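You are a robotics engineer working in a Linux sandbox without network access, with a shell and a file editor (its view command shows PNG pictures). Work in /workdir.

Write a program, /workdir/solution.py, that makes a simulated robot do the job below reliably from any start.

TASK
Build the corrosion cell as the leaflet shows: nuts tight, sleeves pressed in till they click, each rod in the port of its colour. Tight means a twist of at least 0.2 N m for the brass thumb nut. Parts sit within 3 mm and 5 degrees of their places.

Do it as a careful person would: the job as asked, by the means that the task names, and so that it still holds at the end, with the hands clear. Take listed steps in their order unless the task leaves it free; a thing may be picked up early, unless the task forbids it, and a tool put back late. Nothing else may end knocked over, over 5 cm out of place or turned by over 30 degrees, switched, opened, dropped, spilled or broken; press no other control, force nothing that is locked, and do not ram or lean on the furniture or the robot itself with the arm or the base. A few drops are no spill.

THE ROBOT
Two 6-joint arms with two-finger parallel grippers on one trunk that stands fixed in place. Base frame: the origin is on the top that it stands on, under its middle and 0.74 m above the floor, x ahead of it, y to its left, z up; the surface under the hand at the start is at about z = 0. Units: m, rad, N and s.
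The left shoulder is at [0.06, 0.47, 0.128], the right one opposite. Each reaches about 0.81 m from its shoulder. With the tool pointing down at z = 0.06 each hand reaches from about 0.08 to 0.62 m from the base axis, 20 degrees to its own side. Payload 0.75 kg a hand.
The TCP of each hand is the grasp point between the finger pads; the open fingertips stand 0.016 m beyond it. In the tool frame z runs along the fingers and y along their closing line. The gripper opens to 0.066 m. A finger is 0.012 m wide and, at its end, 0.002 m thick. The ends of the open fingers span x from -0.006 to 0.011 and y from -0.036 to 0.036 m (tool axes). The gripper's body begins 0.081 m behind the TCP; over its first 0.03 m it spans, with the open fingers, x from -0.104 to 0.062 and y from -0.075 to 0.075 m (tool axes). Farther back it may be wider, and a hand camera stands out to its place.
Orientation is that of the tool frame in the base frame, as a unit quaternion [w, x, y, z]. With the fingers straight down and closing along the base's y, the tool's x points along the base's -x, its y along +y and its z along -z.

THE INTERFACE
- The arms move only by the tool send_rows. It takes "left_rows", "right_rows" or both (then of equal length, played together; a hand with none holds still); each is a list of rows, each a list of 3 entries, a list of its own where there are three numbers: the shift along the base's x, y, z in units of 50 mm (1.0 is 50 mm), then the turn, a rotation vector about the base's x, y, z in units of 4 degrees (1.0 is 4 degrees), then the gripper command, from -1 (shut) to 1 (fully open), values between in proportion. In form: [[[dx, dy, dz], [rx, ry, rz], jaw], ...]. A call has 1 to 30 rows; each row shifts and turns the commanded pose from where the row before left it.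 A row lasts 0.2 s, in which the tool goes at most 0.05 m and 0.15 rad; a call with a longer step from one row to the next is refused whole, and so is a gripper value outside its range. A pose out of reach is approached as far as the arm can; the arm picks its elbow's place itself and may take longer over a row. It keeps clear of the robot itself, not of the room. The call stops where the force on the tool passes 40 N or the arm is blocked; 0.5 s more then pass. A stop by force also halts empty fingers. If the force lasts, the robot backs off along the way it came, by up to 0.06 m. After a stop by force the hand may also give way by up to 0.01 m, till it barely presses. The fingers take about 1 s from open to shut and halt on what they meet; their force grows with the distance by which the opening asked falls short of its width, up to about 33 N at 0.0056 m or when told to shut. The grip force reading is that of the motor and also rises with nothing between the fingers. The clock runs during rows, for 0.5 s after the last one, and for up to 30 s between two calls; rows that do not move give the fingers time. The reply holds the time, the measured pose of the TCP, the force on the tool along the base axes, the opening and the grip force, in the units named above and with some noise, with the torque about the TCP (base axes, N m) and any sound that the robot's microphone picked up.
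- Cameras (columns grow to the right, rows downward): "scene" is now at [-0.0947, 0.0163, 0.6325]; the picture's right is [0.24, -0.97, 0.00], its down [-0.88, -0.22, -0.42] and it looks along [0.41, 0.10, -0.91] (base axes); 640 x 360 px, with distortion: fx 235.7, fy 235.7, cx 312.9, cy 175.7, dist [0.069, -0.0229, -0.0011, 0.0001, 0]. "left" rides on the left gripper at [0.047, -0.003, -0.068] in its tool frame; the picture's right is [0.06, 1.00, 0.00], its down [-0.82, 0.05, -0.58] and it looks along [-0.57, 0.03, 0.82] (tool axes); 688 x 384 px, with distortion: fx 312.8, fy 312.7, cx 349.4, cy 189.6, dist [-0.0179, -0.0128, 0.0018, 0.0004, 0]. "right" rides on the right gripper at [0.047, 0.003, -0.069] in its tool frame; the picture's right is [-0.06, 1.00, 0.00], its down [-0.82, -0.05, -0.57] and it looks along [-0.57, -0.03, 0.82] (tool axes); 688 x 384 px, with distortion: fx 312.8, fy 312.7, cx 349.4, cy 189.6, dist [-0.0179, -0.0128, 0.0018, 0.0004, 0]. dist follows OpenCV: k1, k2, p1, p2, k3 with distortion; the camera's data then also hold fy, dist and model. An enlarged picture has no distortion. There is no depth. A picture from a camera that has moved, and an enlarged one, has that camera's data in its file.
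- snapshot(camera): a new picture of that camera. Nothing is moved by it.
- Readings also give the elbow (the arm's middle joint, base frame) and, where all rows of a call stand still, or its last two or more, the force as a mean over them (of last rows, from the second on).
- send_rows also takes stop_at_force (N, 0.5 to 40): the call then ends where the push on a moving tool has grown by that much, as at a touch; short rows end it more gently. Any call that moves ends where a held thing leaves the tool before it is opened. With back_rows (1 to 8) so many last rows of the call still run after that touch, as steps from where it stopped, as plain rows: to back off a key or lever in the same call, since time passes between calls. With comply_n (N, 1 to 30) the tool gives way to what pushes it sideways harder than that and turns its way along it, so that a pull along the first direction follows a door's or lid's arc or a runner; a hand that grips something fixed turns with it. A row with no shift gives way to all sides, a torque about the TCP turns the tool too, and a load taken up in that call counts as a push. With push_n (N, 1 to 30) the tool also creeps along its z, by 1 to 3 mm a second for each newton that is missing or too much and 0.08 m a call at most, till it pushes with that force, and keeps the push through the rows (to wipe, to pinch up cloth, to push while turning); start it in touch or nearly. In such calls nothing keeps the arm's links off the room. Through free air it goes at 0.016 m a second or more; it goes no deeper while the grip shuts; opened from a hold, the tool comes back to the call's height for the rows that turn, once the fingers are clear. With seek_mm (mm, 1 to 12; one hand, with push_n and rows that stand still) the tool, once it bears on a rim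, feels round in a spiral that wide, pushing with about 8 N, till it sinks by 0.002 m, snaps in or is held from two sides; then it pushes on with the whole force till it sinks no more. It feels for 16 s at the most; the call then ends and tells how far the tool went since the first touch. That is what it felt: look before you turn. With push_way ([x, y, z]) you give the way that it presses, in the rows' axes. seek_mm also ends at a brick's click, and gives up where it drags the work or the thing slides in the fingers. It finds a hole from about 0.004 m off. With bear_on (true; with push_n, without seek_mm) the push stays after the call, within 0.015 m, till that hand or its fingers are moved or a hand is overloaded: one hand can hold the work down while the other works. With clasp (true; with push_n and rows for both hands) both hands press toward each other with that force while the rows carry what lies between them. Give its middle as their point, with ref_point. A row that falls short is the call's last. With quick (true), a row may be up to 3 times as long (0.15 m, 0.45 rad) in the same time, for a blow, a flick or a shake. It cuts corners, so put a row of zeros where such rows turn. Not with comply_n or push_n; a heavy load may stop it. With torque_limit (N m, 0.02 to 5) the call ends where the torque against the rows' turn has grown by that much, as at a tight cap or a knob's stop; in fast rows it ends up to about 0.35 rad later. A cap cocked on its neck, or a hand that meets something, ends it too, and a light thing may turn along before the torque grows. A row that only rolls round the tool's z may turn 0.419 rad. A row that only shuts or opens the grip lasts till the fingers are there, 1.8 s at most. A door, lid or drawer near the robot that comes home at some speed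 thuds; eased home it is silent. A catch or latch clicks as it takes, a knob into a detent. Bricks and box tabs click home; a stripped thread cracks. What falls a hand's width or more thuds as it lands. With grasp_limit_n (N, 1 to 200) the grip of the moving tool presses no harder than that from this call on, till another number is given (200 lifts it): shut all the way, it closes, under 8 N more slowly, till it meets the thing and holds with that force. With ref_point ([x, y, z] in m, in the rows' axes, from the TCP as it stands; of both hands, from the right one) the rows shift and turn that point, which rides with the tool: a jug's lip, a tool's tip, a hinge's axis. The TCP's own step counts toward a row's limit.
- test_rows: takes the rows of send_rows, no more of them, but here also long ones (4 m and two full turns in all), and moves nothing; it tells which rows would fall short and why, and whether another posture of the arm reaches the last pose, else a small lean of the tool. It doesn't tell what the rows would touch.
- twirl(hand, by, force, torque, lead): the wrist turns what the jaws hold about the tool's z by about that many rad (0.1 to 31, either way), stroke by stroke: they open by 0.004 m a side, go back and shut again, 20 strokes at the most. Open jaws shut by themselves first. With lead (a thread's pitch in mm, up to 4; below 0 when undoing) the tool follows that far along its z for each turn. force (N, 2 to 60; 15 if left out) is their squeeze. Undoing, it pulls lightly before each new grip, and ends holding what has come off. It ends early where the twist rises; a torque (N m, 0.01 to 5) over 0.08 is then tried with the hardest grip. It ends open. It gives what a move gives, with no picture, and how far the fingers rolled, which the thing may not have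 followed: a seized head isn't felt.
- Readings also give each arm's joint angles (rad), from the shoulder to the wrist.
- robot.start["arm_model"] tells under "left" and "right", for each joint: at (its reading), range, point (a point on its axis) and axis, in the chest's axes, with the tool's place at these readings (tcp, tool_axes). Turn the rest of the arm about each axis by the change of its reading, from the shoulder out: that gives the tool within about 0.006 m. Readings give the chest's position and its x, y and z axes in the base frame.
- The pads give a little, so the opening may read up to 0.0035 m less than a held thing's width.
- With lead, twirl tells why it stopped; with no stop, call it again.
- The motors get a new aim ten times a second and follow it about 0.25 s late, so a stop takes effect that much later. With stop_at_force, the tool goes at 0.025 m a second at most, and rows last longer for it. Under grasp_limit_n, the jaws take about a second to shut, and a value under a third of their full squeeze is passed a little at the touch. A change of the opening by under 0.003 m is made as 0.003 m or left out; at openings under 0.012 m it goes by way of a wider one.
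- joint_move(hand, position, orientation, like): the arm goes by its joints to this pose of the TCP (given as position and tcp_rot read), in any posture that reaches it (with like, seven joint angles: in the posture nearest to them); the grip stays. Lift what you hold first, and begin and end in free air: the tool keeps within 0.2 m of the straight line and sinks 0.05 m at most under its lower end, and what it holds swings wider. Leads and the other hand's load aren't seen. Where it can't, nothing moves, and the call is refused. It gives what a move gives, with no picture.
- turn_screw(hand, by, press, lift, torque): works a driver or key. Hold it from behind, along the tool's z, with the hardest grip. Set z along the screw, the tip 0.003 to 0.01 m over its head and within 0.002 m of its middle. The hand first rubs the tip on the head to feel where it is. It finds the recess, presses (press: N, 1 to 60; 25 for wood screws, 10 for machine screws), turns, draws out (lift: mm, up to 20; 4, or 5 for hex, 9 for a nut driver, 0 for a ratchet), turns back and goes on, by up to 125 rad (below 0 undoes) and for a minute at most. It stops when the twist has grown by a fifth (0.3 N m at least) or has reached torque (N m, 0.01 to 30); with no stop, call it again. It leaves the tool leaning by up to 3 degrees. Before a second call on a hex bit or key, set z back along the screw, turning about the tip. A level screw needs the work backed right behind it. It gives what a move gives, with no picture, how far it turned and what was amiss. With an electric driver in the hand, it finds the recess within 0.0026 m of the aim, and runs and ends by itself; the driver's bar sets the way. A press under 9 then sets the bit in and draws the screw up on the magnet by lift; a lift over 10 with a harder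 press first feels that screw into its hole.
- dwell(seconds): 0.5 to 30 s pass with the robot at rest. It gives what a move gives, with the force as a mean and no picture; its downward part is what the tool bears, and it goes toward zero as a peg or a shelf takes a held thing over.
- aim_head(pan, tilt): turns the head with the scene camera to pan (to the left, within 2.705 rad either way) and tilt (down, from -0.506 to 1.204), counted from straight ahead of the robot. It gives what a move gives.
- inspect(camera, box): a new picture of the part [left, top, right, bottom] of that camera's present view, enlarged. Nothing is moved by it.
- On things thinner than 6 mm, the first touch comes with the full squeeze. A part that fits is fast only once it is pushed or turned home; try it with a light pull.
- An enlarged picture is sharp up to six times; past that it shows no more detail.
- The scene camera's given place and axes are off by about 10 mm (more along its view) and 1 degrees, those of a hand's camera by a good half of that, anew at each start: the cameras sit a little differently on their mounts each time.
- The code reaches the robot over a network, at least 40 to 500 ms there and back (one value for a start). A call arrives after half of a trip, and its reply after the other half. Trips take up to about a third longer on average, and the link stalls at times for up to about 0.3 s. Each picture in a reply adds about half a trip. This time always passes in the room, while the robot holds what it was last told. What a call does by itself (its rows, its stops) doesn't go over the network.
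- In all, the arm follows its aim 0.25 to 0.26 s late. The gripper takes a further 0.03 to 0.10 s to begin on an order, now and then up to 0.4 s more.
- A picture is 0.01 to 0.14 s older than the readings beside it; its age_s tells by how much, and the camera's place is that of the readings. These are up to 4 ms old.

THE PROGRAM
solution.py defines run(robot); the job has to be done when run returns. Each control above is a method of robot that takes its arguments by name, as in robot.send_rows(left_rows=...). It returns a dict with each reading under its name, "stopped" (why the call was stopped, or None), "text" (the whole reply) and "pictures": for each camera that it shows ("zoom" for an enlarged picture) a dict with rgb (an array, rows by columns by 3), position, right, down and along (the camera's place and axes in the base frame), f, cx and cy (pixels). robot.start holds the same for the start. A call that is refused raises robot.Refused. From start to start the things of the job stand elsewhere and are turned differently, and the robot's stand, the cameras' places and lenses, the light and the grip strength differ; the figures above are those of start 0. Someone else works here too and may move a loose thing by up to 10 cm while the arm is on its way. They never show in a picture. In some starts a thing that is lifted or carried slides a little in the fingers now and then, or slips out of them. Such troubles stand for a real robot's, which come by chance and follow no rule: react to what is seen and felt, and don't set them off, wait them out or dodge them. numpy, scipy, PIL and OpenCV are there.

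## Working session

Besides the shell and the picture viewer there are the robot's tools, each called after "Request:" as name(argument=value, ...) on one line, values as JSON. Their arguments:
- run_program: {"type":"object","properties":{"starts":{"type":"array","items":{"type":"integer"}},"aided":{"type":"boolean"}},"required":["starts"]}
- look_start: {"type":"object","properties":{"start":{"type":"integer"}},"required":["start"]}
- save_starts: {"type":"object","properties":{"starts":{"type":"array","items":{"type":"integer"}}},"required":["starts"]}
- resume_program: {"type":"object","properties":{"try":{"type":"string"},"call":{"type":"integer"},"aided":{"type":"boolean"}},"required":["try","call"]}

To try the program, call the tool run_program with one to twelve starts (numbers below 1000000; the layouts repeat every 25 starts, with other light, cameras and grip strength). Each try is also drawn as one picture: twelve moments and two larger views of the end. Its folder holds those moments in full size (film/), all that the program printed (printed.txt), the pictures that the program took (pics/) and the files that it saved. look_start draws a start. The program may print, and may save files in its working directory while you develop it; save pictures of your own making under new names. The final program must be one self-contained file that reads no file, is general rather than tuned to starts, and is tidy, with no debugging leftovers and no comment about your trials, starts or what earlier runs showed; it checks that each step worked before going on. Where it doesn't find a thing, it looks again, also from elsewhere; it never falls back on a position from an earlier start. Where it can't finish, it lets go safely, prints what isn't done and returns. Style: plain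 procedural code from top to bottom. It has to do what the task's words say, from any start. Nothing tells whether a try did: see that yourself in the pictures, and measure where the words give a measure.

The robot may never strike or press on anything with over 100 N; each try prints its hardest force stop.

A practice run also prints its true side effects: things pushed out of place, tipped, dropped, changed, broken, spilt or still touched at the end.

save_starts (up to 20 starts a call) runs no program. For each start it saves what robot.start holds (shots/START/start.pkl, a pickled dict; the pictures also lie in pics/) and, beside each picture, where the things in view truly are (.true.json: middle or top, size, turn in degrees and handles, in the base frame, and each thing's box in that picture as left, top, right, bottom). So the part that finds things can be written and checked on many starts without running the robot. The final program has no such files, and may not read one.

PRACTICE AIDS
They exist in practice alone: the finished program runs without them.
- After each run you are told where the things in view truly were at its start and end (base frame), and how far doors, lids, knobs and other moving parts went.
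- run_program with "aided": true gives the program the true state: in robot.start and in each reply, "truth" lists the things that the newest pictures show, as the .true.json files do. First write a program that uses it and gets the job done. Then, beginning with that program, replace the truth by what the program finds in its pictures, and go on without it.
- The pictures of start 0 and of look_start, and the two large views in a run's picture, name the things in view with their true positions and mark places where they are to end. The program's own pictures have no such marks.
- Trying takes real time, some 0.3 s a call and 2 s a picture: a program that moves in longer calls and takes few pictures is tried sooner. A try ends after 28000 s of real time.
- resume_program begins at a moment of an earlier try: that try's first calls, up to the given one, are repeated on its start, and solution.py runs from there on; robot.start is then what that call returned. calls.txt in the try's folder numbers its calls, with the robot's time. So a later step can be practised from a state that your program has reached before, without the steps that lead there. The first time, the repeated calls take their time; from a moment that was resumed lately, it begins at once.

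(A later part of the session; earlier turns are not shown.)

```bash
cd /workdir; cat src/a_geometry.py src/b_parts.py
```

```text
"""Builds the corrosion cell: jar, gasket, lid, thumb nuts, port sleeves and rods.

The scene camera finds the parts roughly. Each hand camera is calibrated against
its own fingers and a large part, and then measures every part and every seat by
fitting a model of its edges. Poses are 4 x 4 matrices in the base frame.
"""
import functools
import math
import re

import cv2
import numpy as np
from scipy.optimize import linear_sum_assignment
from scipy.spatial.transform import Rotation

MM = 0.001
DEG = math.pi / 180
UP = np.array([0.0, 0.0, 1.0])
HEADINGS = np.arange(36) * 10 * DEG


# ---------------------------------------------------------------- poses

def rot_y(a):
    c, s = math.cos(a), math.sin(a)
    return np.array([[c, 0, s], [0, 1, 0], [-s, 0, c]])


def rot_z(a):
    c, s = math.cos(a), math.sin(a)
    return np.array([[c, -s, 0], [s, c, 0], [0, 0, 1]])


def rot_exp(w):
    return cv2.Rodrigues(np.array(w, float))[0]


def rot_log(R):
    return Rotation.from_matrix(R).as_rotvec()


def pose(p=(0, 0, 0), R=None):
    T = np.eye(4)
    T[:3, 3] = p
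    if R is not None:
        T[:3, :3] = R
    return T


def inverse(T):
    return pose(-T[:3, :3].T @ T[:3, 3], T[:3, :3].T)


def apply(T, points):
    return np.asarray(points) @ T[:3, :3].T + T[:3, 3]


def shifted(T, d):
    return pose(T[:3, 3] + d, T[:3, :3])


def raised(T, height):
    return shifted(T, height * UP)


def nudged(T, x):
    """T shifted by x[:3] and turned by x[3:] in its own axes."""
    return T @ pose(x[:3], rot_exp(x[3:6]))


def difference(A, B):
    """The nudge that takes pose A to pose B."""
    D = inverse(A) @ B
    return np.r_[D[:3, 3], rot_log(D[:3, :3])]


def upright(x, y, z=0.0, yaw=0.0):
    return pose((x, y, z), rot_z(yaw))


def yaw_of(T):
    return math.atan2(T[1, 0] - T[0, 1], T[0, 0] + T[1, 1])


def tilt_of(T):
    return math.acos(min(1.0, max(-1.0, T[2, 2])))


def fallen(T):
    return tilt_of(T) > 7 * DEG


def wrap(a):
    return (a + math.pi) % (2 * math.pi) - math.pi


def polar(radius, angle):
    return radius * math.cos(angle), radius * math.sin(angle)


def length(v):
    return float(np.linalg.norm(v))


def apart(A, B):
    """Level distance between two poses."""
    return length(A[:2, 3] - B[:2, 3])


# ---------------------------------------------------------------- the arms

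SHOULDER = {"left": np.array([0.06, 0.47, 0.128]), "right": np.array([0.06, -0.47, 0.128])}
UPPER_ARM = np.array([0.05955, 0.0, 0.3])
FOREARM = 0.3
HAND = 0.1997
JOINT_LOW = np.array([-3.0, -1.78, 0.23, -2.0, 0.25, -3.0])
JOINT_HIGH = np.array([3.0, 1.19, 2.75, 2.0, 2.17, 3.0])
RAIL = [(x, y, -0.078) for x in (-0.029, 0.029) for y in (-0.075, 0.0, 0.075)]
FINGER_BACKS = [(0, -0.023, 0), (0, 0.023, 0)]
# The robot keeps these points of the gripper, at these heights, so far from the axis of the arm's base.
KEEP_OUT = [(RAIL, (0, 0.178), (0.116, 0.116)), (FINGER_BACKS, (0.015, 0.045, 0.105), (0.118, 0.133, 0.133))]
CAMERA_MOUNT = {
    side: pose((0.047, -0.0027 * s, -0.0688), rot_z(-3.44 * DEG * s) @ rot_y(-0.6125) @ rot_z(math.pi / 2))
    for side, s in (("left", 1), ("right", -1))}


def forward(side, q):
    R = rot_z(q[0]) @ rot_y(q[1])
    p = SHOULDER[side] + R @ UPPER_ARM
    R = R @ rot_y(q[2])
    p = p + R[:, 2] * FOREARM
    R = R @ rot_z(q[3]) @ rot_y(q[4]) @ rot_z(q[5])
    return pose(p + R[:, 2] * HAND, R)


def backward(side, T):
    """Joint angles for a tool pose, elbow up; None beyond the arm's length."""
    w = T[:3, 3] - T[:3, 2] * HAND - SHOULDER[side]
    upper, crook = length(UPPER_ARM), math.atan2(UPPER_ARM[0], UPPER_ARM[2])
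    c = (w @ w - upper ** 2 - FOREARM ** 2) / (2 * upper * FOREARM)
    if abs(c) > 1:
        return None
    bend = math.acos(c)
    waist = math.atan2(w[1], w[0])
    lean = math.atan2(math.hypot(w[0], w[1]), w[2]) - math.atan2(FOREARM * math.sin(bend), upper + FOREARM * c)
    M = (rot_z(waist) @ rot_y(lean + bend)).T @ T[:3, :3]
    return np.array([waist, lean - crook, bend + crook, math.atan2(M[1, 2], M[0, 2]),
                     math.acos(min(1.0, max(-1.0, M[2, 2]))), math.atan2(M[2, 1], -M[2, 0])])


def room_at_base(side, q):
    """How much nearer the robot lets the gripper's rail and fingers come to the arm's own base."""
    T, rooms = forward(side, q), []
    for points, heights, radii in KEEP_OUT:
        x, y, z = (apply(T, points) - SHOULDER[side] * (1, 1, 0)).T
        rooms.append((np.hypot(x, y) - np.interp(z, heights, radii, right=-1)).min())
    return min(rooms)


def tool_axes(heading, pitch=0.0):
    """Fingers down, the camera looking toward heading; with pitch the fingertips lead that way."""
    return rot_z(heading) @ rot_y(math.pi - pitch)


def bearing(side, p):
    return math.atan2(p[1] - SHOULDER[side][1], p[0] - SHOULDER[side][0])


# ---------------------------------------------------------------- the parts
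# Sizes in mm, from the middle of each part's foot.

STUDS = [polar(65, a * DEG) for a in (0, 125, -125)]
PORTS = [("green", (0, 0, 28.2))] + [
    (colour, polar(33, a * DEG) + (10.0,))
    for colour, a in (("red", 72), ("red", 288), ("yellow", 216), ("blue", 144), ("purple", 0))]
JAR_SEAT, GASKET_SEAT, LID_SEAT, NUT_SEAT, ROD_SEAT = 9, 83, 94, 104, 31
SPIGOT = 9
KEYED = ("stand", "lid")
SMALL = ("nut", "sleeve", "rod", "long rod")
RACK_DEPTH = 36 * MM
RACK_SLOTS = (np.arange(6) - 2.5) * 46 * MM


def part_model(rims, flanks, solids, tubes=None, faint=6.0):
    """Edges to be seen, and tubes (x, y, z0, z1, outer radius, inner radius) to keep clear of."""
    tubes = [s + (-99,) for s in solids] if tubes is None else tubes
    rims, flanks, solids, tubes = ([tuple(v * MM for v in e) for e in es] for es in (rims, flanks, solids, tubes))
    return {"rims": rims, "flanks": flanks, "solids": solids, "tubes": np.array(tubes), "faint": faint,
            "middle": float(np.mean([r[2] for r in rims])), "top": max(t[3] for t in tubes),
            "radius": max(math.hypot(t[0], t[1]) + t[4] for t in tubes)}


def rod_kind(colour):
    return "long rod" if colour == "green" else "rod"


def rod_model(shaft):
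    """A shaft of this length under a chamfered cap with a pin."""
    return part_model(
        [(0, 0, shaft + 26, 7.15), (0, 0, shaft + 25.2, 7.95), (0, 0, shaft + 1, 7.95), (0, 0, 3.6, 3.97)],
        [(0, 0, shaft + 2, shaft + 24, 7.95), (0, 0, 5, shaft - 1, 3.97)],
        [(0, 0, 3, shaft + 1, 3.9), (0, 0, shaft + 1, shaft + 25.2, 7.9), (0, 0, shaft + 25, shaft + 26, 7.05),
         (0, 0, shaft + 26, shaft + 36, 3)])


MODELS = {
    "stand": part_model([(0, 0, 15.4, 77.4), (0, 0, 15.4, 52)] + [(x, y, 120, 3) for x, y in STUDS],
                        [(x, y, 22, 116, 3.95) for x, y in STUDS],
                        [(0, 0, 0, 15.4, 77.4)] + [(x, y, 0, 119, 3.95) for x, y in STUDS], faint=5.0),
    "jar": part_model([(0, 0, 81.5, 50), (0, 0, 81.5, 47.1), (0, 0, 0.3, 50), (0, 0, 3, 47.1)],
                      [(0, 0, 5, 78, 50)], [], [(0, 0, 0, 82, 50, 47), (0, 0, 0, 3, 50, -99)], faint=2.5),
    "gasket": part_model([(0, 0, 10.9, 55.8), (0, 0, 10.9, 43.8)], [], [], [(0, 0, 0, 11, 56, 44)]),
    "lid": part_model([(0, 0, 10, 78.1), (0, 0, 28.2, 13.7)] + [(x, y, 10, 13.83) for _, (x, y, _) in PORTS[1:]]
                      + [(x, y, 9.5, 4.5) for x, y in STUDS], [],
                      [(0, 0, 0, 9.5, 78), (0, 0, 0, 28.2, 13.9)]),
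    "nut": part_model([(0, 0, 15.5, 13), (0, 0, 15.5, 5.1), (0, 0, 14.7, 4.3), (0, 0, 4.2, 13.5), (0, 0, 0, 8.1),
                       (0, 0, 0, 4.9), (0, 0, 0.8, 4.1)], [(0, 0, 5.5, 14, 13.4)],
                      [(0, 0, 4.5, 15, 13.0), (0, 0, 0, 4.5, 8)], [(0, 0, 0, 16, 13.8, -99)]),
    "sleeve": part_model([(0, 0, 22.4, 10.45), (0, 0, 22.1, 4.3), (0, 0, 9.3, 10.45), (0, 0, 0.5, 6.7),
                          (0, 0, 0.2, 4.6)], [(0, 0, 10, 21.5, 10.5), (0, 0, 3, 8, 7)],
                         [(0, 0, 9, 22.4, 10.35), (0, 0, 1.5, 9, 6.9)]),
    "rod": rod_model(87),
    "long rod": rod_model(105),
}

# How each part is handled: the height of the pinch on the part, how far the fingertips reach past it,
# its distance from the part's axis, the width there, the opening before, and how far the part is lifted;
# then the heights over its seat at which it arrives, at which it enters and at which it comes to rest.
SIZES = ("height", "depth", "aside", "width", "opening", "lift", "rise", "entry", "rest")
HANDLING = {
    kind: dict(zip(SIZES, np.array(mm) * MM), kind=kind, lengthwise=False, cost=0.0) for kind, mm in {
        "jar": (70, 10, 48.5, 3, 24, 40, 128, 6.4, 0), "gasket": (6.5, 4, 50, 12, 26, 40, 54, 8, 0),
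        "lid": (20.5, 6, 0, 28, 44, 40, 50, 26, 0), "nut": (11, 6, 0, 27, 42, 40, 52, 16, 7.5),
        "sleeve": (17, 5, 0, 21, 35, 40, 52, 9, 1), "rod": (106, 7, 0, 16, 28, 55, 101, 87, 1),
        "long rod": (123, 8, 0, 16, 28, 55, 119, 105, 1)}.items()}


def usual_holds(kind):
    """How a part is held to be put on its seat; a ring may be pinched by its near or its far side."""
    hold = HANDLING[kind]
    return [hold, dict(hold, aside=-hold["aside"])] if hold["aside"] else [hold]


def other_holds(kind):
    """How else a small part may be held to be moved: a rod by its shaft, the others by their ends or with less room."""
    hold, top = dict(HANDLING[kind], cost=1.5), MODELS[kind]["top"]
    if "rod" in kind:
        return [dict(hold, height=height, depth=0.004, width=0.008, opening=0.022) for height in (0.07, 0.045, 0.02)]
    by_ends = dict(hold, height=top / 2, depth=0.007, width=top, opening=top + 0.014, lengthwise=True)
    return [by_ends] + [dict(h, depth=0.0035, opening=h["width"] + 0.006, cost=3.0) for h in (hold, by_ends)]


def overlap(hold):
    """How far the fingers reach down a part."""
    return MODELS[hold["kind"]]["top"] - hold["height"] + hold["depth"]


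def lowest(kind, T):
    """The height of a part's lowest point."""
    if kind not in SMALL or not fallen(T):
        return T[2, 3]
    return min(T[2, 3] + z * T[2, 2] - radius * math.sin(tilt_of(T))
               for _, _, z0, z1, radius in MODELS[kind]["solids"] for z in (z0, z1))


def head_of(kind, T):
    """The middle of the thick piece by which a small part is seen and held."""
    return apply(T, (0, 0, HANDLING[kind]["height"] - 4 * MM))


def resting(kind, R, place):
    """The pose of a small part that is turned by R and rests with its head over a place."""
    T = pose(place - head_of(kind, pose(R=R)), R)
    return raised(T, place[2] - lowest(kind, T))


def new_things():
    """Everything on the bench. A thing's pose is None till it is found, its seat till it is part of the cell."""
    kinds = ["leaflet", "rack", "stand", "jar", "gasket", "lid"] + ["nut"] * len(STUDS) + ["sleeve"] * len(PORTS)
    things = [{"kind": kind, "name": kind} for kind in kinds]
    things += [{"kind": rod_kind(colour), "name": colour + " rod", "colour": colour} for colour, _ in PORTS]
    return [dict(thing, pose=None, doubt=0.035, seat=np.eye(4) if thing["kind"] == "stand" else None,
                 fast=False, tried=[]) for thing in things]


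def loose(things, kind):
    """The things of a kind that are not yet part of the cell."""
    return [thing for thing in things if kind in thing["kind"] and thing["seat"] is None]


def the(things, kind):
    return next(thing for thing in things if thing["kind"] == kind)


def cell_mark(things):
    """The part by which the cell is best seen."""
    return the(things, "stand" if loose(things, "lid") else "lid")


def set_pose(things, part, T):
    """Gives a part a new pose, or None; the parts of the cell move as one."""
    part["pose"] = T
    if part["seat"] is not None:
        for thing in things:
            if thing["seat"] is not None:
                thing["pose"] = None if T is None else T @ inverse(part["seat"]) @ thing["seat"]


# ---------------------------------------------------------------- keeping clear

FULL_OPENING = 66 * MM
SPARE = 6 * MM      # by so much the balls that cover the gripper's body exceed it
TIP = np.array([2.5, 0.0, 16.0]) * MM
FINGER_EDGES = np.array([[(7.5, 1.73, 16), (14.91, 17.79, -20)], [(7.5, -0.08, 16), (-2.5, -0.08, 16)],
                         [(-2.5, -0.08, 16), (-18.71, 4.6, -30)]]) * MM
ROBOT_FEET = [(0, 0, 0, 0.03, 0.055, -1), (0, 0, 0, 0.13, 0.045, -1)] + [
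    (x, y, 0, top, radius, -1) for x, y, _ in SHOULDER.values() for top, radius in ((0.02, 0.112), (0.16, 0.062))]
MAST = (pose((-0.08, 0, 0.36), rot_y(-0.31)), (0.035, 0.035, 0.3))
SURROUNDINGS = [(pose(middle), (1.0, 1.0, 0.25)) for middle in ((0, 1.64, 0), (0, -1.64, 0), (-1.18, 0, 0))]


def finger_section(h):
    """Least and most x and y of a shut finger, h mm behind its tip."""
    return -2.5 - 0.352 * h, 7.5 + 0.21 * h + 0.4 * max(0, h - 48), 0.1 * h, min(1.7 + 0.446 * h, 14 + 0.13 * h)


def lattice(x0, x1, y0, y1, z0, z1, step):
    axes = [np.linspace(a, b, int(math.ceil((b - a) / step)) + 1) for a, b in ((x0, x1), (y0, y1), (z0, z1))]
    return np.stack(np.meshgrid(*axes), -1).reshape(-1, 3)


def padded(points, margin):
    return np.c_[points, np.full(len(points), margin)] * MM


FINGER_POINTS = np.vstack([padded(lattice(*finger_section(h), 16 - h, 16 - h, 5 + 0.1 * h), 0.06 * h)
                           for h in (0, 5, 11, 18, 26, 35, 45, 55, 66, 78)])
BODY_POINTS = np.vstack([
    padded(lattice(-18, 18, -68, 68, -84, -71, 13), 11), padded(lattice(-20, 10, -12, 12, -190, -100, 30), 24),
    padded(lattice(34, 54, 0, 0, -79, -79, 10), 18), padded(lattice(-92, -48, -12, 12, -122, -106, 24), 21)])


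def hand_points(arm, opening):
    """Balls (x, y, z, radius) that cover the gripper, in the tool's frame."""
    finger = FINGER_POINTS + (0, opening / 2, 0, 0)
    return np.vstack([finger, finger * (1, -1, 1, 1), BODY_POINTS - (0, 0, 0, arm["slim"])])


def load_points(kind, grip):
    """Balls that cover a part held at this pose in the tool's frame."""
    points = []
    for x, y, z0, z1, radius, _ in MODELS[kind]["tubes"]:
        a = np.linspace(0, 2 * math.pi, 24 if radius > 0.02 else 6, endpoint=False)
        for z in np.linspace(z0, z1, 2 + int((z1 - z0) / 0.015)):
            points.append(np.c_[x + radius * np.cos(a), y + radius * np.sin(a), np.full(len(a), z)])
    points = apply(grip, np.vstack(points))
    return np.c_[points, np.full(len(points), 0.005)]


def obstacles(things, without=()):
    """Upright tubes and boxes (pose, half sizes) for the robot, the things on the bench and what may stand by it."""
    tubes, boxes = list(ROBOT_FEET), [MAST] + SURROUNDINGS
    for thing in things:
        T, pad = thing["pose"], thing["doubt"]
        if any(thing is other for other in without) or T is None:
            continue
        if thing["kind"] == "leaflet":
            boxes.append((T @ pose((0.088, 0, 0.125), rot_y(0.548)), np.add((0.012, 0.22, 0.158), pad)))
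            boxes.append((T @ pose((0.14, 0, 0.04)), np.add((0.08, 0.21, 0.05), pad)))
        elif thing["kind"] == "rack":
            boxes.append((T @ pose((0, 0, 0.02)), (0.021 + pad, 0.139 + pad, 0.023)))
        else:
            for x, y, z0, z1, outer, inner in MODELS[thing["kind"]]["tubes"]:
                low, high = apply(T, [(x, y, z0), (x, y, z1)])
                if tilt_of(T) < 0.3:
                    tubes.append((*(low[:2] + high[:2]) / 2, low[2], high[2] + pad / 3, outer + pad, inner - pad))
                else:
                    boxes.append((pose((low + high) / 2, T[:3, :3]), (outer, outer, (z1 - z0) / 2)))
    return np.array(tubes), boxes


def distances(points, around):
    """Distance from each point to the nearest obstacle, the bench's top included."""
    tubes, boxes = around
    r = np.hypot(points[:, :1] - tubes[:, 0], points[:, 1:2] - tubes[:, 1])
    a = np.maximum(r - tubes[:, 4], tubes[:, 5] - r)
    b = np.maximum(points[:, 2:3] - tubes[:, 3], tubes[:, 2] - points[:, 2:3])
    nearest = np.where((a > 0) & (b > 0), np.hypot(a, b), np.maximum(a, b)).min(1)
    for T, half in boxes:
        e = abs((points - T[:3, 3]) @ T[:3, :3]) - half
        nearest = np.minimum(nearest, np.linalg.norm(np.maximum(e, 0), axis=1) + np.minimum(e.max(1), 0))
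    return nearest


def clearance(side, q, T, balls, around):
    """The least gap between the obstacles and the forearm at q or the balls of the hand at T."""
    R = rot_z(q[0]) @ rot_y(q[1])
    elbow = SHOULDER[side] + R @ UPPER_ARM
    forearm = elbow + np.outer((0, 0.1, 0.15, 0.2, 0.25, 0.3), (R @ rot_y(q[2]))[:, 2])
    points = np.vstack([apply(T, balls[:, :3]), forearm])
    radii = np.r_[balls[:, 3], np.full(len(forearm), 0.042)]
    over_bench = (points[:, 2] - radii + np.where(radii < 0.003, 0.006, 0)).min()
    return min(over_bench, (distances(points, around) - radii).min())
```

```bash
cd /workdir; cat src/f_find.py; cat my/t93.py
```

```text
# ---------------------------------------------------------------- finding the parts in a view

BENCH = (-0.04, 0.68, -0.62, 0.64)      # the part of the bench within the arms' reach: least and most x and y
CELL = 2 * MM                           # the pixel of a map of the bench
SURE = {"jar": 0.45, "nut": 0.5}       # the share of a model's edges that has to be met, where it is not 0.7

# Hue and its spread in degrees, least and most saturation, least and most value.
COLOURS = {
    "bench": (139, 9, 0.14, 0.3, 0.5, 1.3), "glass": (140, 22, 0.09, 0.42, 0.45, 1.3),
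    "steel": (185, 29, 0.06, 0.3, 0.4, 1.15), "white": (0, 180, 0, 0.135, 0.95, 9), "black": (0, 180, 0, 0.14, 0, 0.62),
    "brass": (48, 22, 0.13, 1, 0.25, 9), "orange": (15, 8, 0.45, 1, 0.5, 9), "red": (3, 9, 0.5, 1, 0.35, 9),
    "yellow": (50, 9, 0.6, 1, 0.5, 9), "green": (131, 14, 0.45, 1, 0.3, 9), "blue": (216, 14, 0.4, 1, 0.3, 9),
    "purple": (268, 20, 0.28, 1, 0.3, 9)}

# How a part looks from above: the colours that it may show, and in mm at which height and between which radii.
SPOTS = {"stand": (["steel"], 14, 0, 77), "gasket": (["orange"], 8, 43, 57), "lid": (["white"], 10, 48, 78),
         "nut": (["brass", "white"], 10, 5, 13), "sleeve": (["black"], 14, 0, 10),
         **{colour + " rod": ([colour], 8, 0, 9) for colour, _ in PORTS}}


def painted(view, colour):
    """Which pixels have a colour, with the light set such that the green bench looks as usual."""
    if "hsv" not in view:
        few = view["rgb"][::4, ::4].reshape(-1, 3) + 1
        green = few[(abs(few / few[:, 1:2] - BENCH_GREEN).max(1) < 0.06) & (few[:, 1] > 45)]
        bench = np.median(green, axis=0) if len(green) > 200 else 185 * BENCH_GREEN
        view["hsv"] = cv2.cvtColor((view["rgb"] / bench * BENCH_GREEN).astype(np.float32), cv2.COLOR_RGB2HSV)
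    hue, spread, s0, s1, v0, v1 = COLOURS[colour]
    h, s, v = cv2.split(view["hsv"])
    match = (abs((h - hue + 180) % 360 - 180) <= spread) & (s >= s0) & (s <= s1) & (v >= v0) & (v <= v1)
    return match.astype(np.float32)


def bench_map(view, layer, z):
    """A layer of the picture laid out on the level plane at height z; zero where that is out of sight."""
    x, y = np.meshgrid(np.arange(*BENCH[:2], CELL), np.arange(*BENCH[2:], CELL))
    pixels = project(view, np.dstack([x, y, np.full(x.shape, z)]))
    return sample(layer, pixels) * in_sight(view, pixels)


def map_place(score):
    row, column = np.unravel_index(score.argmax(), score.shape)
    return np.array([BENCH[0] + column * CELL, BENCH[2] + row * CELL])


def kernel_axes(reach, yaw=0.0):
    ticks = np.arange(-int(reach / CELL), int(reach / CELL) + 1) * CELL
    x, y = np.meshgrid(ticks, ticks)
    return x * math.cos(yaw) + y * math.sin(yaw), y * math.cos(yaw) - x * math.sin(yaw)


def mean_under(layer, kernel):
    kernel = kernel.astype(np.float32) / np.count_nonzero(kernel)
    return cv2.filter2D(layer, -1, kernel, borderType=cv2.BORDER_CONSTANT)


def colour_score(view, name, foot):
    """A map of how well a part's colour fills its shape and not the ring round it."""
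    colours, z, hole, radius = SPOTS[name]
    r = np.hypot(*kernel_axes((1.3 * radius + 10) * MM)) / MM
    body, ring = (r >= hole) & (r <= radius), (r > 1.15 * radius + 4) & (r <= 1.3 * radius + 10)
    seen = bench_map(view, np.ones(view["size"][::-1], np.float32), foot + z * MM)
    layers = [bench_map(view, painted(view, colour), foot + z * MM) for colour in colours]
    return np.max([mean_under(layer, body) / np.maximum(mean_under(seen, body), 0.6)
                   - mean_under(layer, ring) / np.maximum(mean_under(seen, ring), 0.3) for layer in layers], axis=0)


def glass_score(view):
    """A map of how clearly the bench darkens inside the two rims of a jar."""
    x, y = kernel_axes(0.056)
    rim = (abs(np.hypot(x, y) - 0.05) < 0.0025) / 0.05
    shade, score = np.log(cv2.GaussianBlur(view["rgb"][..., 0], (0, 0), 1) + 10), 0
    for z in (0.001, 0.081):
        level = cv2.GaussianBlur(bench_map(view, shade, z), (0, 0), 0.8)
        dx, dy = (cv2.Sobel(level, cv2.CV_32F, *d) / 8 for d in ((1, 0), (0, 1)))
        glass = cv2.erode(bench_map(view, painted(view, "glass"), z), np.ones((5, 5)))
        weight = glass / np.hypot(np.hypot(dx, dy), 0.012)
        score = score + (mean_under(dx * weight, x * rim) + mean_under(dy * weight, y * rim)) / 2
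    return score


def spots(view, name, count, foot):
    """The places where a part of this name may be, the clearest first."""
    score, radius = (glass_score(view), 50) if name == "jar" else (colour_score(view, name, foot), SPOTS[name][3])
    places = []
    while len(places) < count and score.max() > 0.2:
        places.append(map_place(score))
        row, column = np.unravel_index(score.argmax(), score.shape)
        cv2.circle(score, (int(column), int(row)), int(1.35 * radius * MM / CELL), 0, -1)
    return places


def likely_turns(view, kind, T):
    """How a keyed part may be turned: the lid by the colours of its ports, the stand by its studs."""
    turns = np.arange(120) * 3 * DEG
    poses = [T @ upright(0, 0, 0, turn) for turn in turns]
    if kind == "lid":
        ring = np.array([polar(11, a) + (0,) for a in np.arange(8) * math.pi / 4])
        scores = sum(sample(painted(view, colour), project(view, [apply(P, (port + ring) * MM) for P in poses])).sum(1)
                     for colour, port in PORTS[1:])
        return [turns[np.convolve(np.tile(scores, 3), np.hanning(7), "same")[120:240].argmax()]]
    studs = dict(MODELS[kind], rims=MODELS[kind]["rims"][2:])
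    scores = np.array([edge_scores(view, studs, P, np.zeros((1, 3)), 1.5)[0] for P in poses])
    best = turns[scores.argmax()]
    return [best + a * DEG for a in (0, 110, 125, -110, -125)]


def fit_part(view, kind, guess, radius, lean, others=()):
    """Fits a standing part within a radius of a guess, however it is turned. Returns pose, share and covariance."""
    model, keyed = MODELS[kind], kind in KEYED
    doubt = [0.004, 0.004, 0.3 * lean, lean, lean, 0.05 if keyed else 0]
    plain = dict(model, rims=model["rims"][:2], flanks=[]) if keyed else model
    fit = search_model(view, plain, guess, radius, doubt, others)[0]
    if not keyed:
        return fit
    fits = [fit_model([view], model, fit[0] @ upright(0, 0, 0, turn), doubt, 0.004, others)
            for turn in likely_turns(view, kind, fit[0])]
    return max(fits, key=lambda fit: fit[1])


def find_parts(view, kind, count, things, foot=0.0):
    """Poses of up to so many parts of one kind that stand where nothing is known to be."""
    model, found = MODELS[kind], []
    taken = [(t["pose"], MODELS[t["kind"]]["radius"]) for t in things if t["kind"] in MODELS and t["pose"] is not None]
    for place in spots(view, kind, count + (14 if model["radius"] < 0.02 else 3), foot):
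        guess = upright(*place, foot)
        others = screens(things, {"pose": guess})
        T, share, _ = fit_part(view, kind, guess, 0.006 + 0.25 * model["radius"], 0.025, others)
        note('  spot',kind,place*1e3,fmt(T),'%.2f'%share)
        middle = on_plane(view, project(view, apply(T, (0, 0, model["middle"]))), foot + model["middle"])[0]
        T = upright(*middle[:2], foot, yaw_of(T))
        if share > SURE.get(kind, 0.7) and all(apart(T, P) > 0.75 * (model["radius"] + radius) for P, radius in taken):
            found.append(T)
            taken.append((T, model["radius"]))
        if len(found) == count:
            break
    return found


def best_placing(score_of, yaws, least):
    scores = [(score.max(), map_place(score), yaw) for yaw in yaws for score in [score_of(yaw)]]
    best, place, yaw = max(scores, key=lambda entry: entry[0])
    note('  placing',place*1e3,yaw/DEG,'%.2f'%best)
    return upright(*place, 0, yaw) if best > least else None


def find_leaflet(view):
    """The middle of the leaflet's lower edge; its x points behind the leaflet."""
    paper, bench = (bench_map(view, painted(view, colour), 0.0) for colour in ("white", "bench"))

    def score_of(yaw):
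        x, y = kernel_axes(0.26, yaw)
        sheet = (x > 0) & (x < 0.03) & (abs(y) < 0.215)
        return mean_under(paper - bench, sheet) - mean_under(paper, (abs(x) < 0.03) & (abs(y) < 0.255) & ~sheet)

    return best_placing(score_of, np.arange(-15, 16) * 2 * DEG, 0.15)


def cap_map(view, colour):
    """Where a rod with a cap of this colour seems to stand in the rack."""
    layer = bench_map(view, painted(view, colour), HANDLING[rod_kind(colour)]["height"] + 0.005)
    return mean_under(layer, np.hypot(*kernel_axes(0.01)) < 0.009)


def find_rack(view):
    """The rack's pose, from its dark body and the row of caps above it."""
    caps = np.max([cap_map(view, colour) for colour in {colour for colour, _ in PORTS}], axis=0)
    dark = bench_map(view, painted(view, "black"), 0.04)

    def score_of(yaw):
        x, y = kernel_axes(0.17, yaw)
        slots = np.min([np.hypot(x, y - slot) for slot in RACK_SLOTS], axis=0) < 0.004
        body, ends = (abs(x) < 0.02) & (abs(y) < 0.138), (abs(x) < 0.02) & (abs(abs(y) - 0.155) < 0.01)
        return mean_under(caps, slots) + mean_under(dark, body) - 0.5 * mean_under(dark, ends)

    return best_placing(score_of, np.arange(-45, 45) * 2 * DEG, 0.7)


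def find_rods(view, rack, rods):
    """Gives those of the rods whose colour shows above a slot of the rack their pose."""
    places = apply(rack, [(0, slot, 0.042 - RACK_DEPTH) for slot in RACK_SLOTS])
    cells = ((places[:, :2] - (BENCH[0], BENCH[2])) / CELL)[None]
    match = np.array([sample(cv2.dilate(cap_map(view, rod["colour"]), np.ones((9, 9))), cells)[0] for rod in rods])
    note('  rods',match.max(1))
    for i, j in zip(*linear_sum_assignment(-match * [[1.0 if rod["pose"] is None else 1.1] for rod in rods])):
        if match[i, j] > 0.3:
            rods[i]["pose"] = pose(places[j])


def tube_points(tubes):
    return [[(*np.add((x, y), polar(radius + MM, a)), z) for a in np.arange(16) * math.pi / 8 for z in (z0, z1)]
            for x, y, z0, z1, radius, _ in tubes]


def hiding(view, things):
    """The view with the robot's feet and these things blanked out, but for what shows through the jar."""
    shapes = tube_points(ROBOT_FEET)
    for thing in things:
        T, kind = thing["pose"], thing["kind"]
        if T is None or kind == "jar":
            continue
        if kind == "leaflet":
            shapes.append(apply(T, [(x, y, z) for x, z in ((0, 0), (0.17, 0.27)) for y in (-0.22, 0.22)]))
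        elif kind == "rack":
            shapes.append(apply(T, lattice(-0.021, 0.021, -0.14, 0.14, 0, 0.043, 1)))
        else:
            shapes += [apply(T, points) for points in tube_points(MODELS[kind]["tubes"])]
    hidden = np.zeros(view["size"][::-1], np.uint8) if view["hidden"] is None else view["hidden"].copy()
    for points in shapes:
        pixels = project(view, points)
        pixels = np.clip(pixels[pixels[:, 0] > -1e4], -4000, 6000)
        if len(pixels) > 2:
            cv2.fillConvexPoly(hidden, cv2.convexHull(pixels.astype(np.int32)), 1)
    return dict(view, hidden=hidden)


def take_stock(things, view, whole=True):
    """Looks in a view, of the whole bench or a part of it, for the things that have no pose; the large ones first."""
    leaflet, rack, mark = the(things, "leaflet"), the(things, "rack"), cell_mark(things)
    if leaflet["pose"] is None:
        leaflet["pose"] = find_leaflet(view)
    for kind in ("lid", "cell", "gasket", "rod", "jar") + (("nut", "sleeve") if whole else ()):
        lost = [thing for thing in ([mark] if kind == "cell" else loose(things, kind)) if thing["pose"] is None]
        if lost and kind == "rod":
            before_leaflet = hiding(view, [thing for thing in things if thing["kind"] in ("stand", "lid")])
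            found = find_rack(before_leaflet) if whole or rack["pose"] is None else None
            rack["pose"] = rack["pose"] if found is None else found
            if rack["pose"] is not None:
                standing = [rod for rod in loose(things, "rod") if rod["pose"] is None or not fallen(rod["pose"])]
                find_rods(before_leaflet, rack["pose"], standing)
        elif lost:
            foot = mark["seat"][2, 3] if kind == "cell" else 0.0
            for thing, T in zip(lost, find_parts(hiding(view, things), lost[0]["kind"], len(lost), things, foot)):
                set_pose(things, thing, T)


# ---------------------------------------------------------------- small parts that may have fallen

LEVELS = np.array([0, 15.4, 42, 104]) * MM      # of the bench, the stand's foot, the rack and the lid
LEAST_EVIDENCE, CLEAR_EVIDENCE = 24, 45

# How a part may come to rest: its tilt in degrees, in how many directions, how much that is favoured,
# and the doubt along its own x and z, in mm.
FLAT_LIES = [(0, 1, 1.0, 4, 1), (180, 1, 1.0, 4, 1), (90, 24, 1.0, 1.5, 4)]
PROPPED_LIES = [(25, 8, 0.85, 4, 4), (155, 8, 0.85, 4, 4)]
PORT_LIES = [(65, 18, 0.85, 4, 4)]
ROD_LIES = [(88, 36, 1.0, 4, 4), (75, 36, 1.0, 4, 4), (100, 36, 1.0, 4, 4), (60, 36, 0.85, 4, 4)]


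def ways_to_rest(things, part, place):
    """The lies that a small part may have at a place; it leans only where something can prop it up."""
    if "rod" in part["kind"]:
        return ROD_LIES
    alone = place[2] < 0.004 and distances(place[None] + 0.008 * UP, obstacles(things, [part]))[0] > 0.025
    return FLAT_LIES + ([] if alone else PROPPED_LIES) + (PORT_LIES if place[2] > 0.08 else [])


def place_under(kind, T):
    """The place, on the surface that it rests on, under a small part's head."""
    low = lowest(kind, T)
    level = LEVELS[abs(LEVELS - low).argmin()]
    return np.r_[head_of(kind, T)[:2], level if abs(level - low) < 0.007 else low]


def stray_places(view, part, things):
    """The places, on the bench or on other things, where a patch of a small part's colour shows in a view."""
    view = hiding(view, [thing for thing in things if thing["kind"] in SMALL + ("leaflet",)])
    places = np.reshape([(*spot, level) for level in LEVELS for spot in spots(view, part["name"], 8, level)], (-1, 3))
    ring = np.array([polar(0.03, a) + (0,) for a in HEADINGS])
    on_bench = lambda place: sample(painted(view, "bench"), project(view, place + ring)[None]).mean() > 0.3
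    large = obstacles([thing for thing in things if thing["kind"] not in SMALL])
    return [place for place, gap in zip(places, distances(places + 0.008 * UP, large))
            if gap > -0.002 and (on_bench(place) if place[2] == 0 else gap < 0.014)
            and abs(place[1]) < 0.585 and min(length((place - foot)[:2]) for foot in SHOULDER.values()) > 0.118]


def fit_any_way(view, kind, place, lies, others):
    """Fits a small part that stands or lies near a place. Returns the evidence for it, its pose and its share."""
    model, fits = MODELS[kind], []
    for tilt, count, favour, across, along in lies:
        directions = np.arange(count) * 2 * math.pi / count
        guess, *more = [resting(kind, rot_z(a) @ rot_y(tilt * DEG), place) for a in directions]
        lean, starts = (0.15, 6) if more else (0.02, 3)
        doubt = [across * MM, 0.004, along * MM, lean, lean, 0]
        for T, share, _ in search_model(view, model, guess, 0.014, doubt, others, more, starts):
            afloat = np.clip(100 * (abs(LEVELS - lowest(kind, T)).min() - 2 * MM), 0, 0.4)
            fits.append((evidence(view, model, T, others) * favour * (1 - afloat), T, share))
    note('  any way',[(round(e),round(s,2),round(tilt_of(T)/DEG),round(lowest(kind,T)*1e3)) for e,T,s in sorted(fits,key=lambda f:-f[0])[:5]])
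    return max(fits, key=lambda fit: fit[0])
exec(open('/workdir/my/dev.py').read())
note=lambda *a:0
F=['057_start228/dbg/%03d'%i for i in (44,63,67,68,135,224,302,303,308,310)]+['055_start94/dbg/165','055_start94/dbg/174','040_start63/dbg/152','040_start63/dbg/156','055_start37/dbg/199','055_start37/dbg/204']
U=['057_start129/dbg/067','057_start129/dbg/069','057_start228/dbg/318','057_start228/dbg/320','057_start137/dbg/066','057_start231/dbg/038','055_start226/dbg/039','046_start76/dbg/038','055_start39/dbg/063','057_start229/dbg/042']
m0=MODELS['nut']
def mk(face,zf,sil,zs,hub=8.1,h1=4.9,h2=4.1): return part_model([(0,0,zs,sil),(0,0,zf,face),(0,0,0,hub),(0,0,0,h1),(0,0,.8,h2)],[(0,0,5.5,14,13.4)],[(0,0,4.5,15,13.0),(0,0,0,4.5,8)])
V={'old':m0,'a':mk(13,4.2,13.5,15),'b':mk(12.8,4.2,13.5,14.7),'c':mk(13,3.8,13.5,15),'d':mk(13,4.2,13.5,15,7.8,5.1,4.3),'e':mk(13,4.6,13.5,15,8.0,5.0,4.2)}
def best(v,m,p,t): return max(round(evidence(v,m,T,v['others'])) for T,s,_ in search_model(v,m,resting('nut',rot_y(t*DEG),p),0.014,[.004,.004,.001,.02,.02,0],v['others'],(),3))
print(list(V))
for f in F+U:
    try: v=load_tinted('/workdir/runs/'+f+'_lie_nut.pkl')
    except Exception as e: continue
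    p=v['p'].copy(); p[2]=LEVELS[abs(LEVELS-p[2]).argmin()]
    print(f.ljust(24),'up',best(v,m0,p,0),'down',[best(v,m,p,180) for m in V.values()])
```

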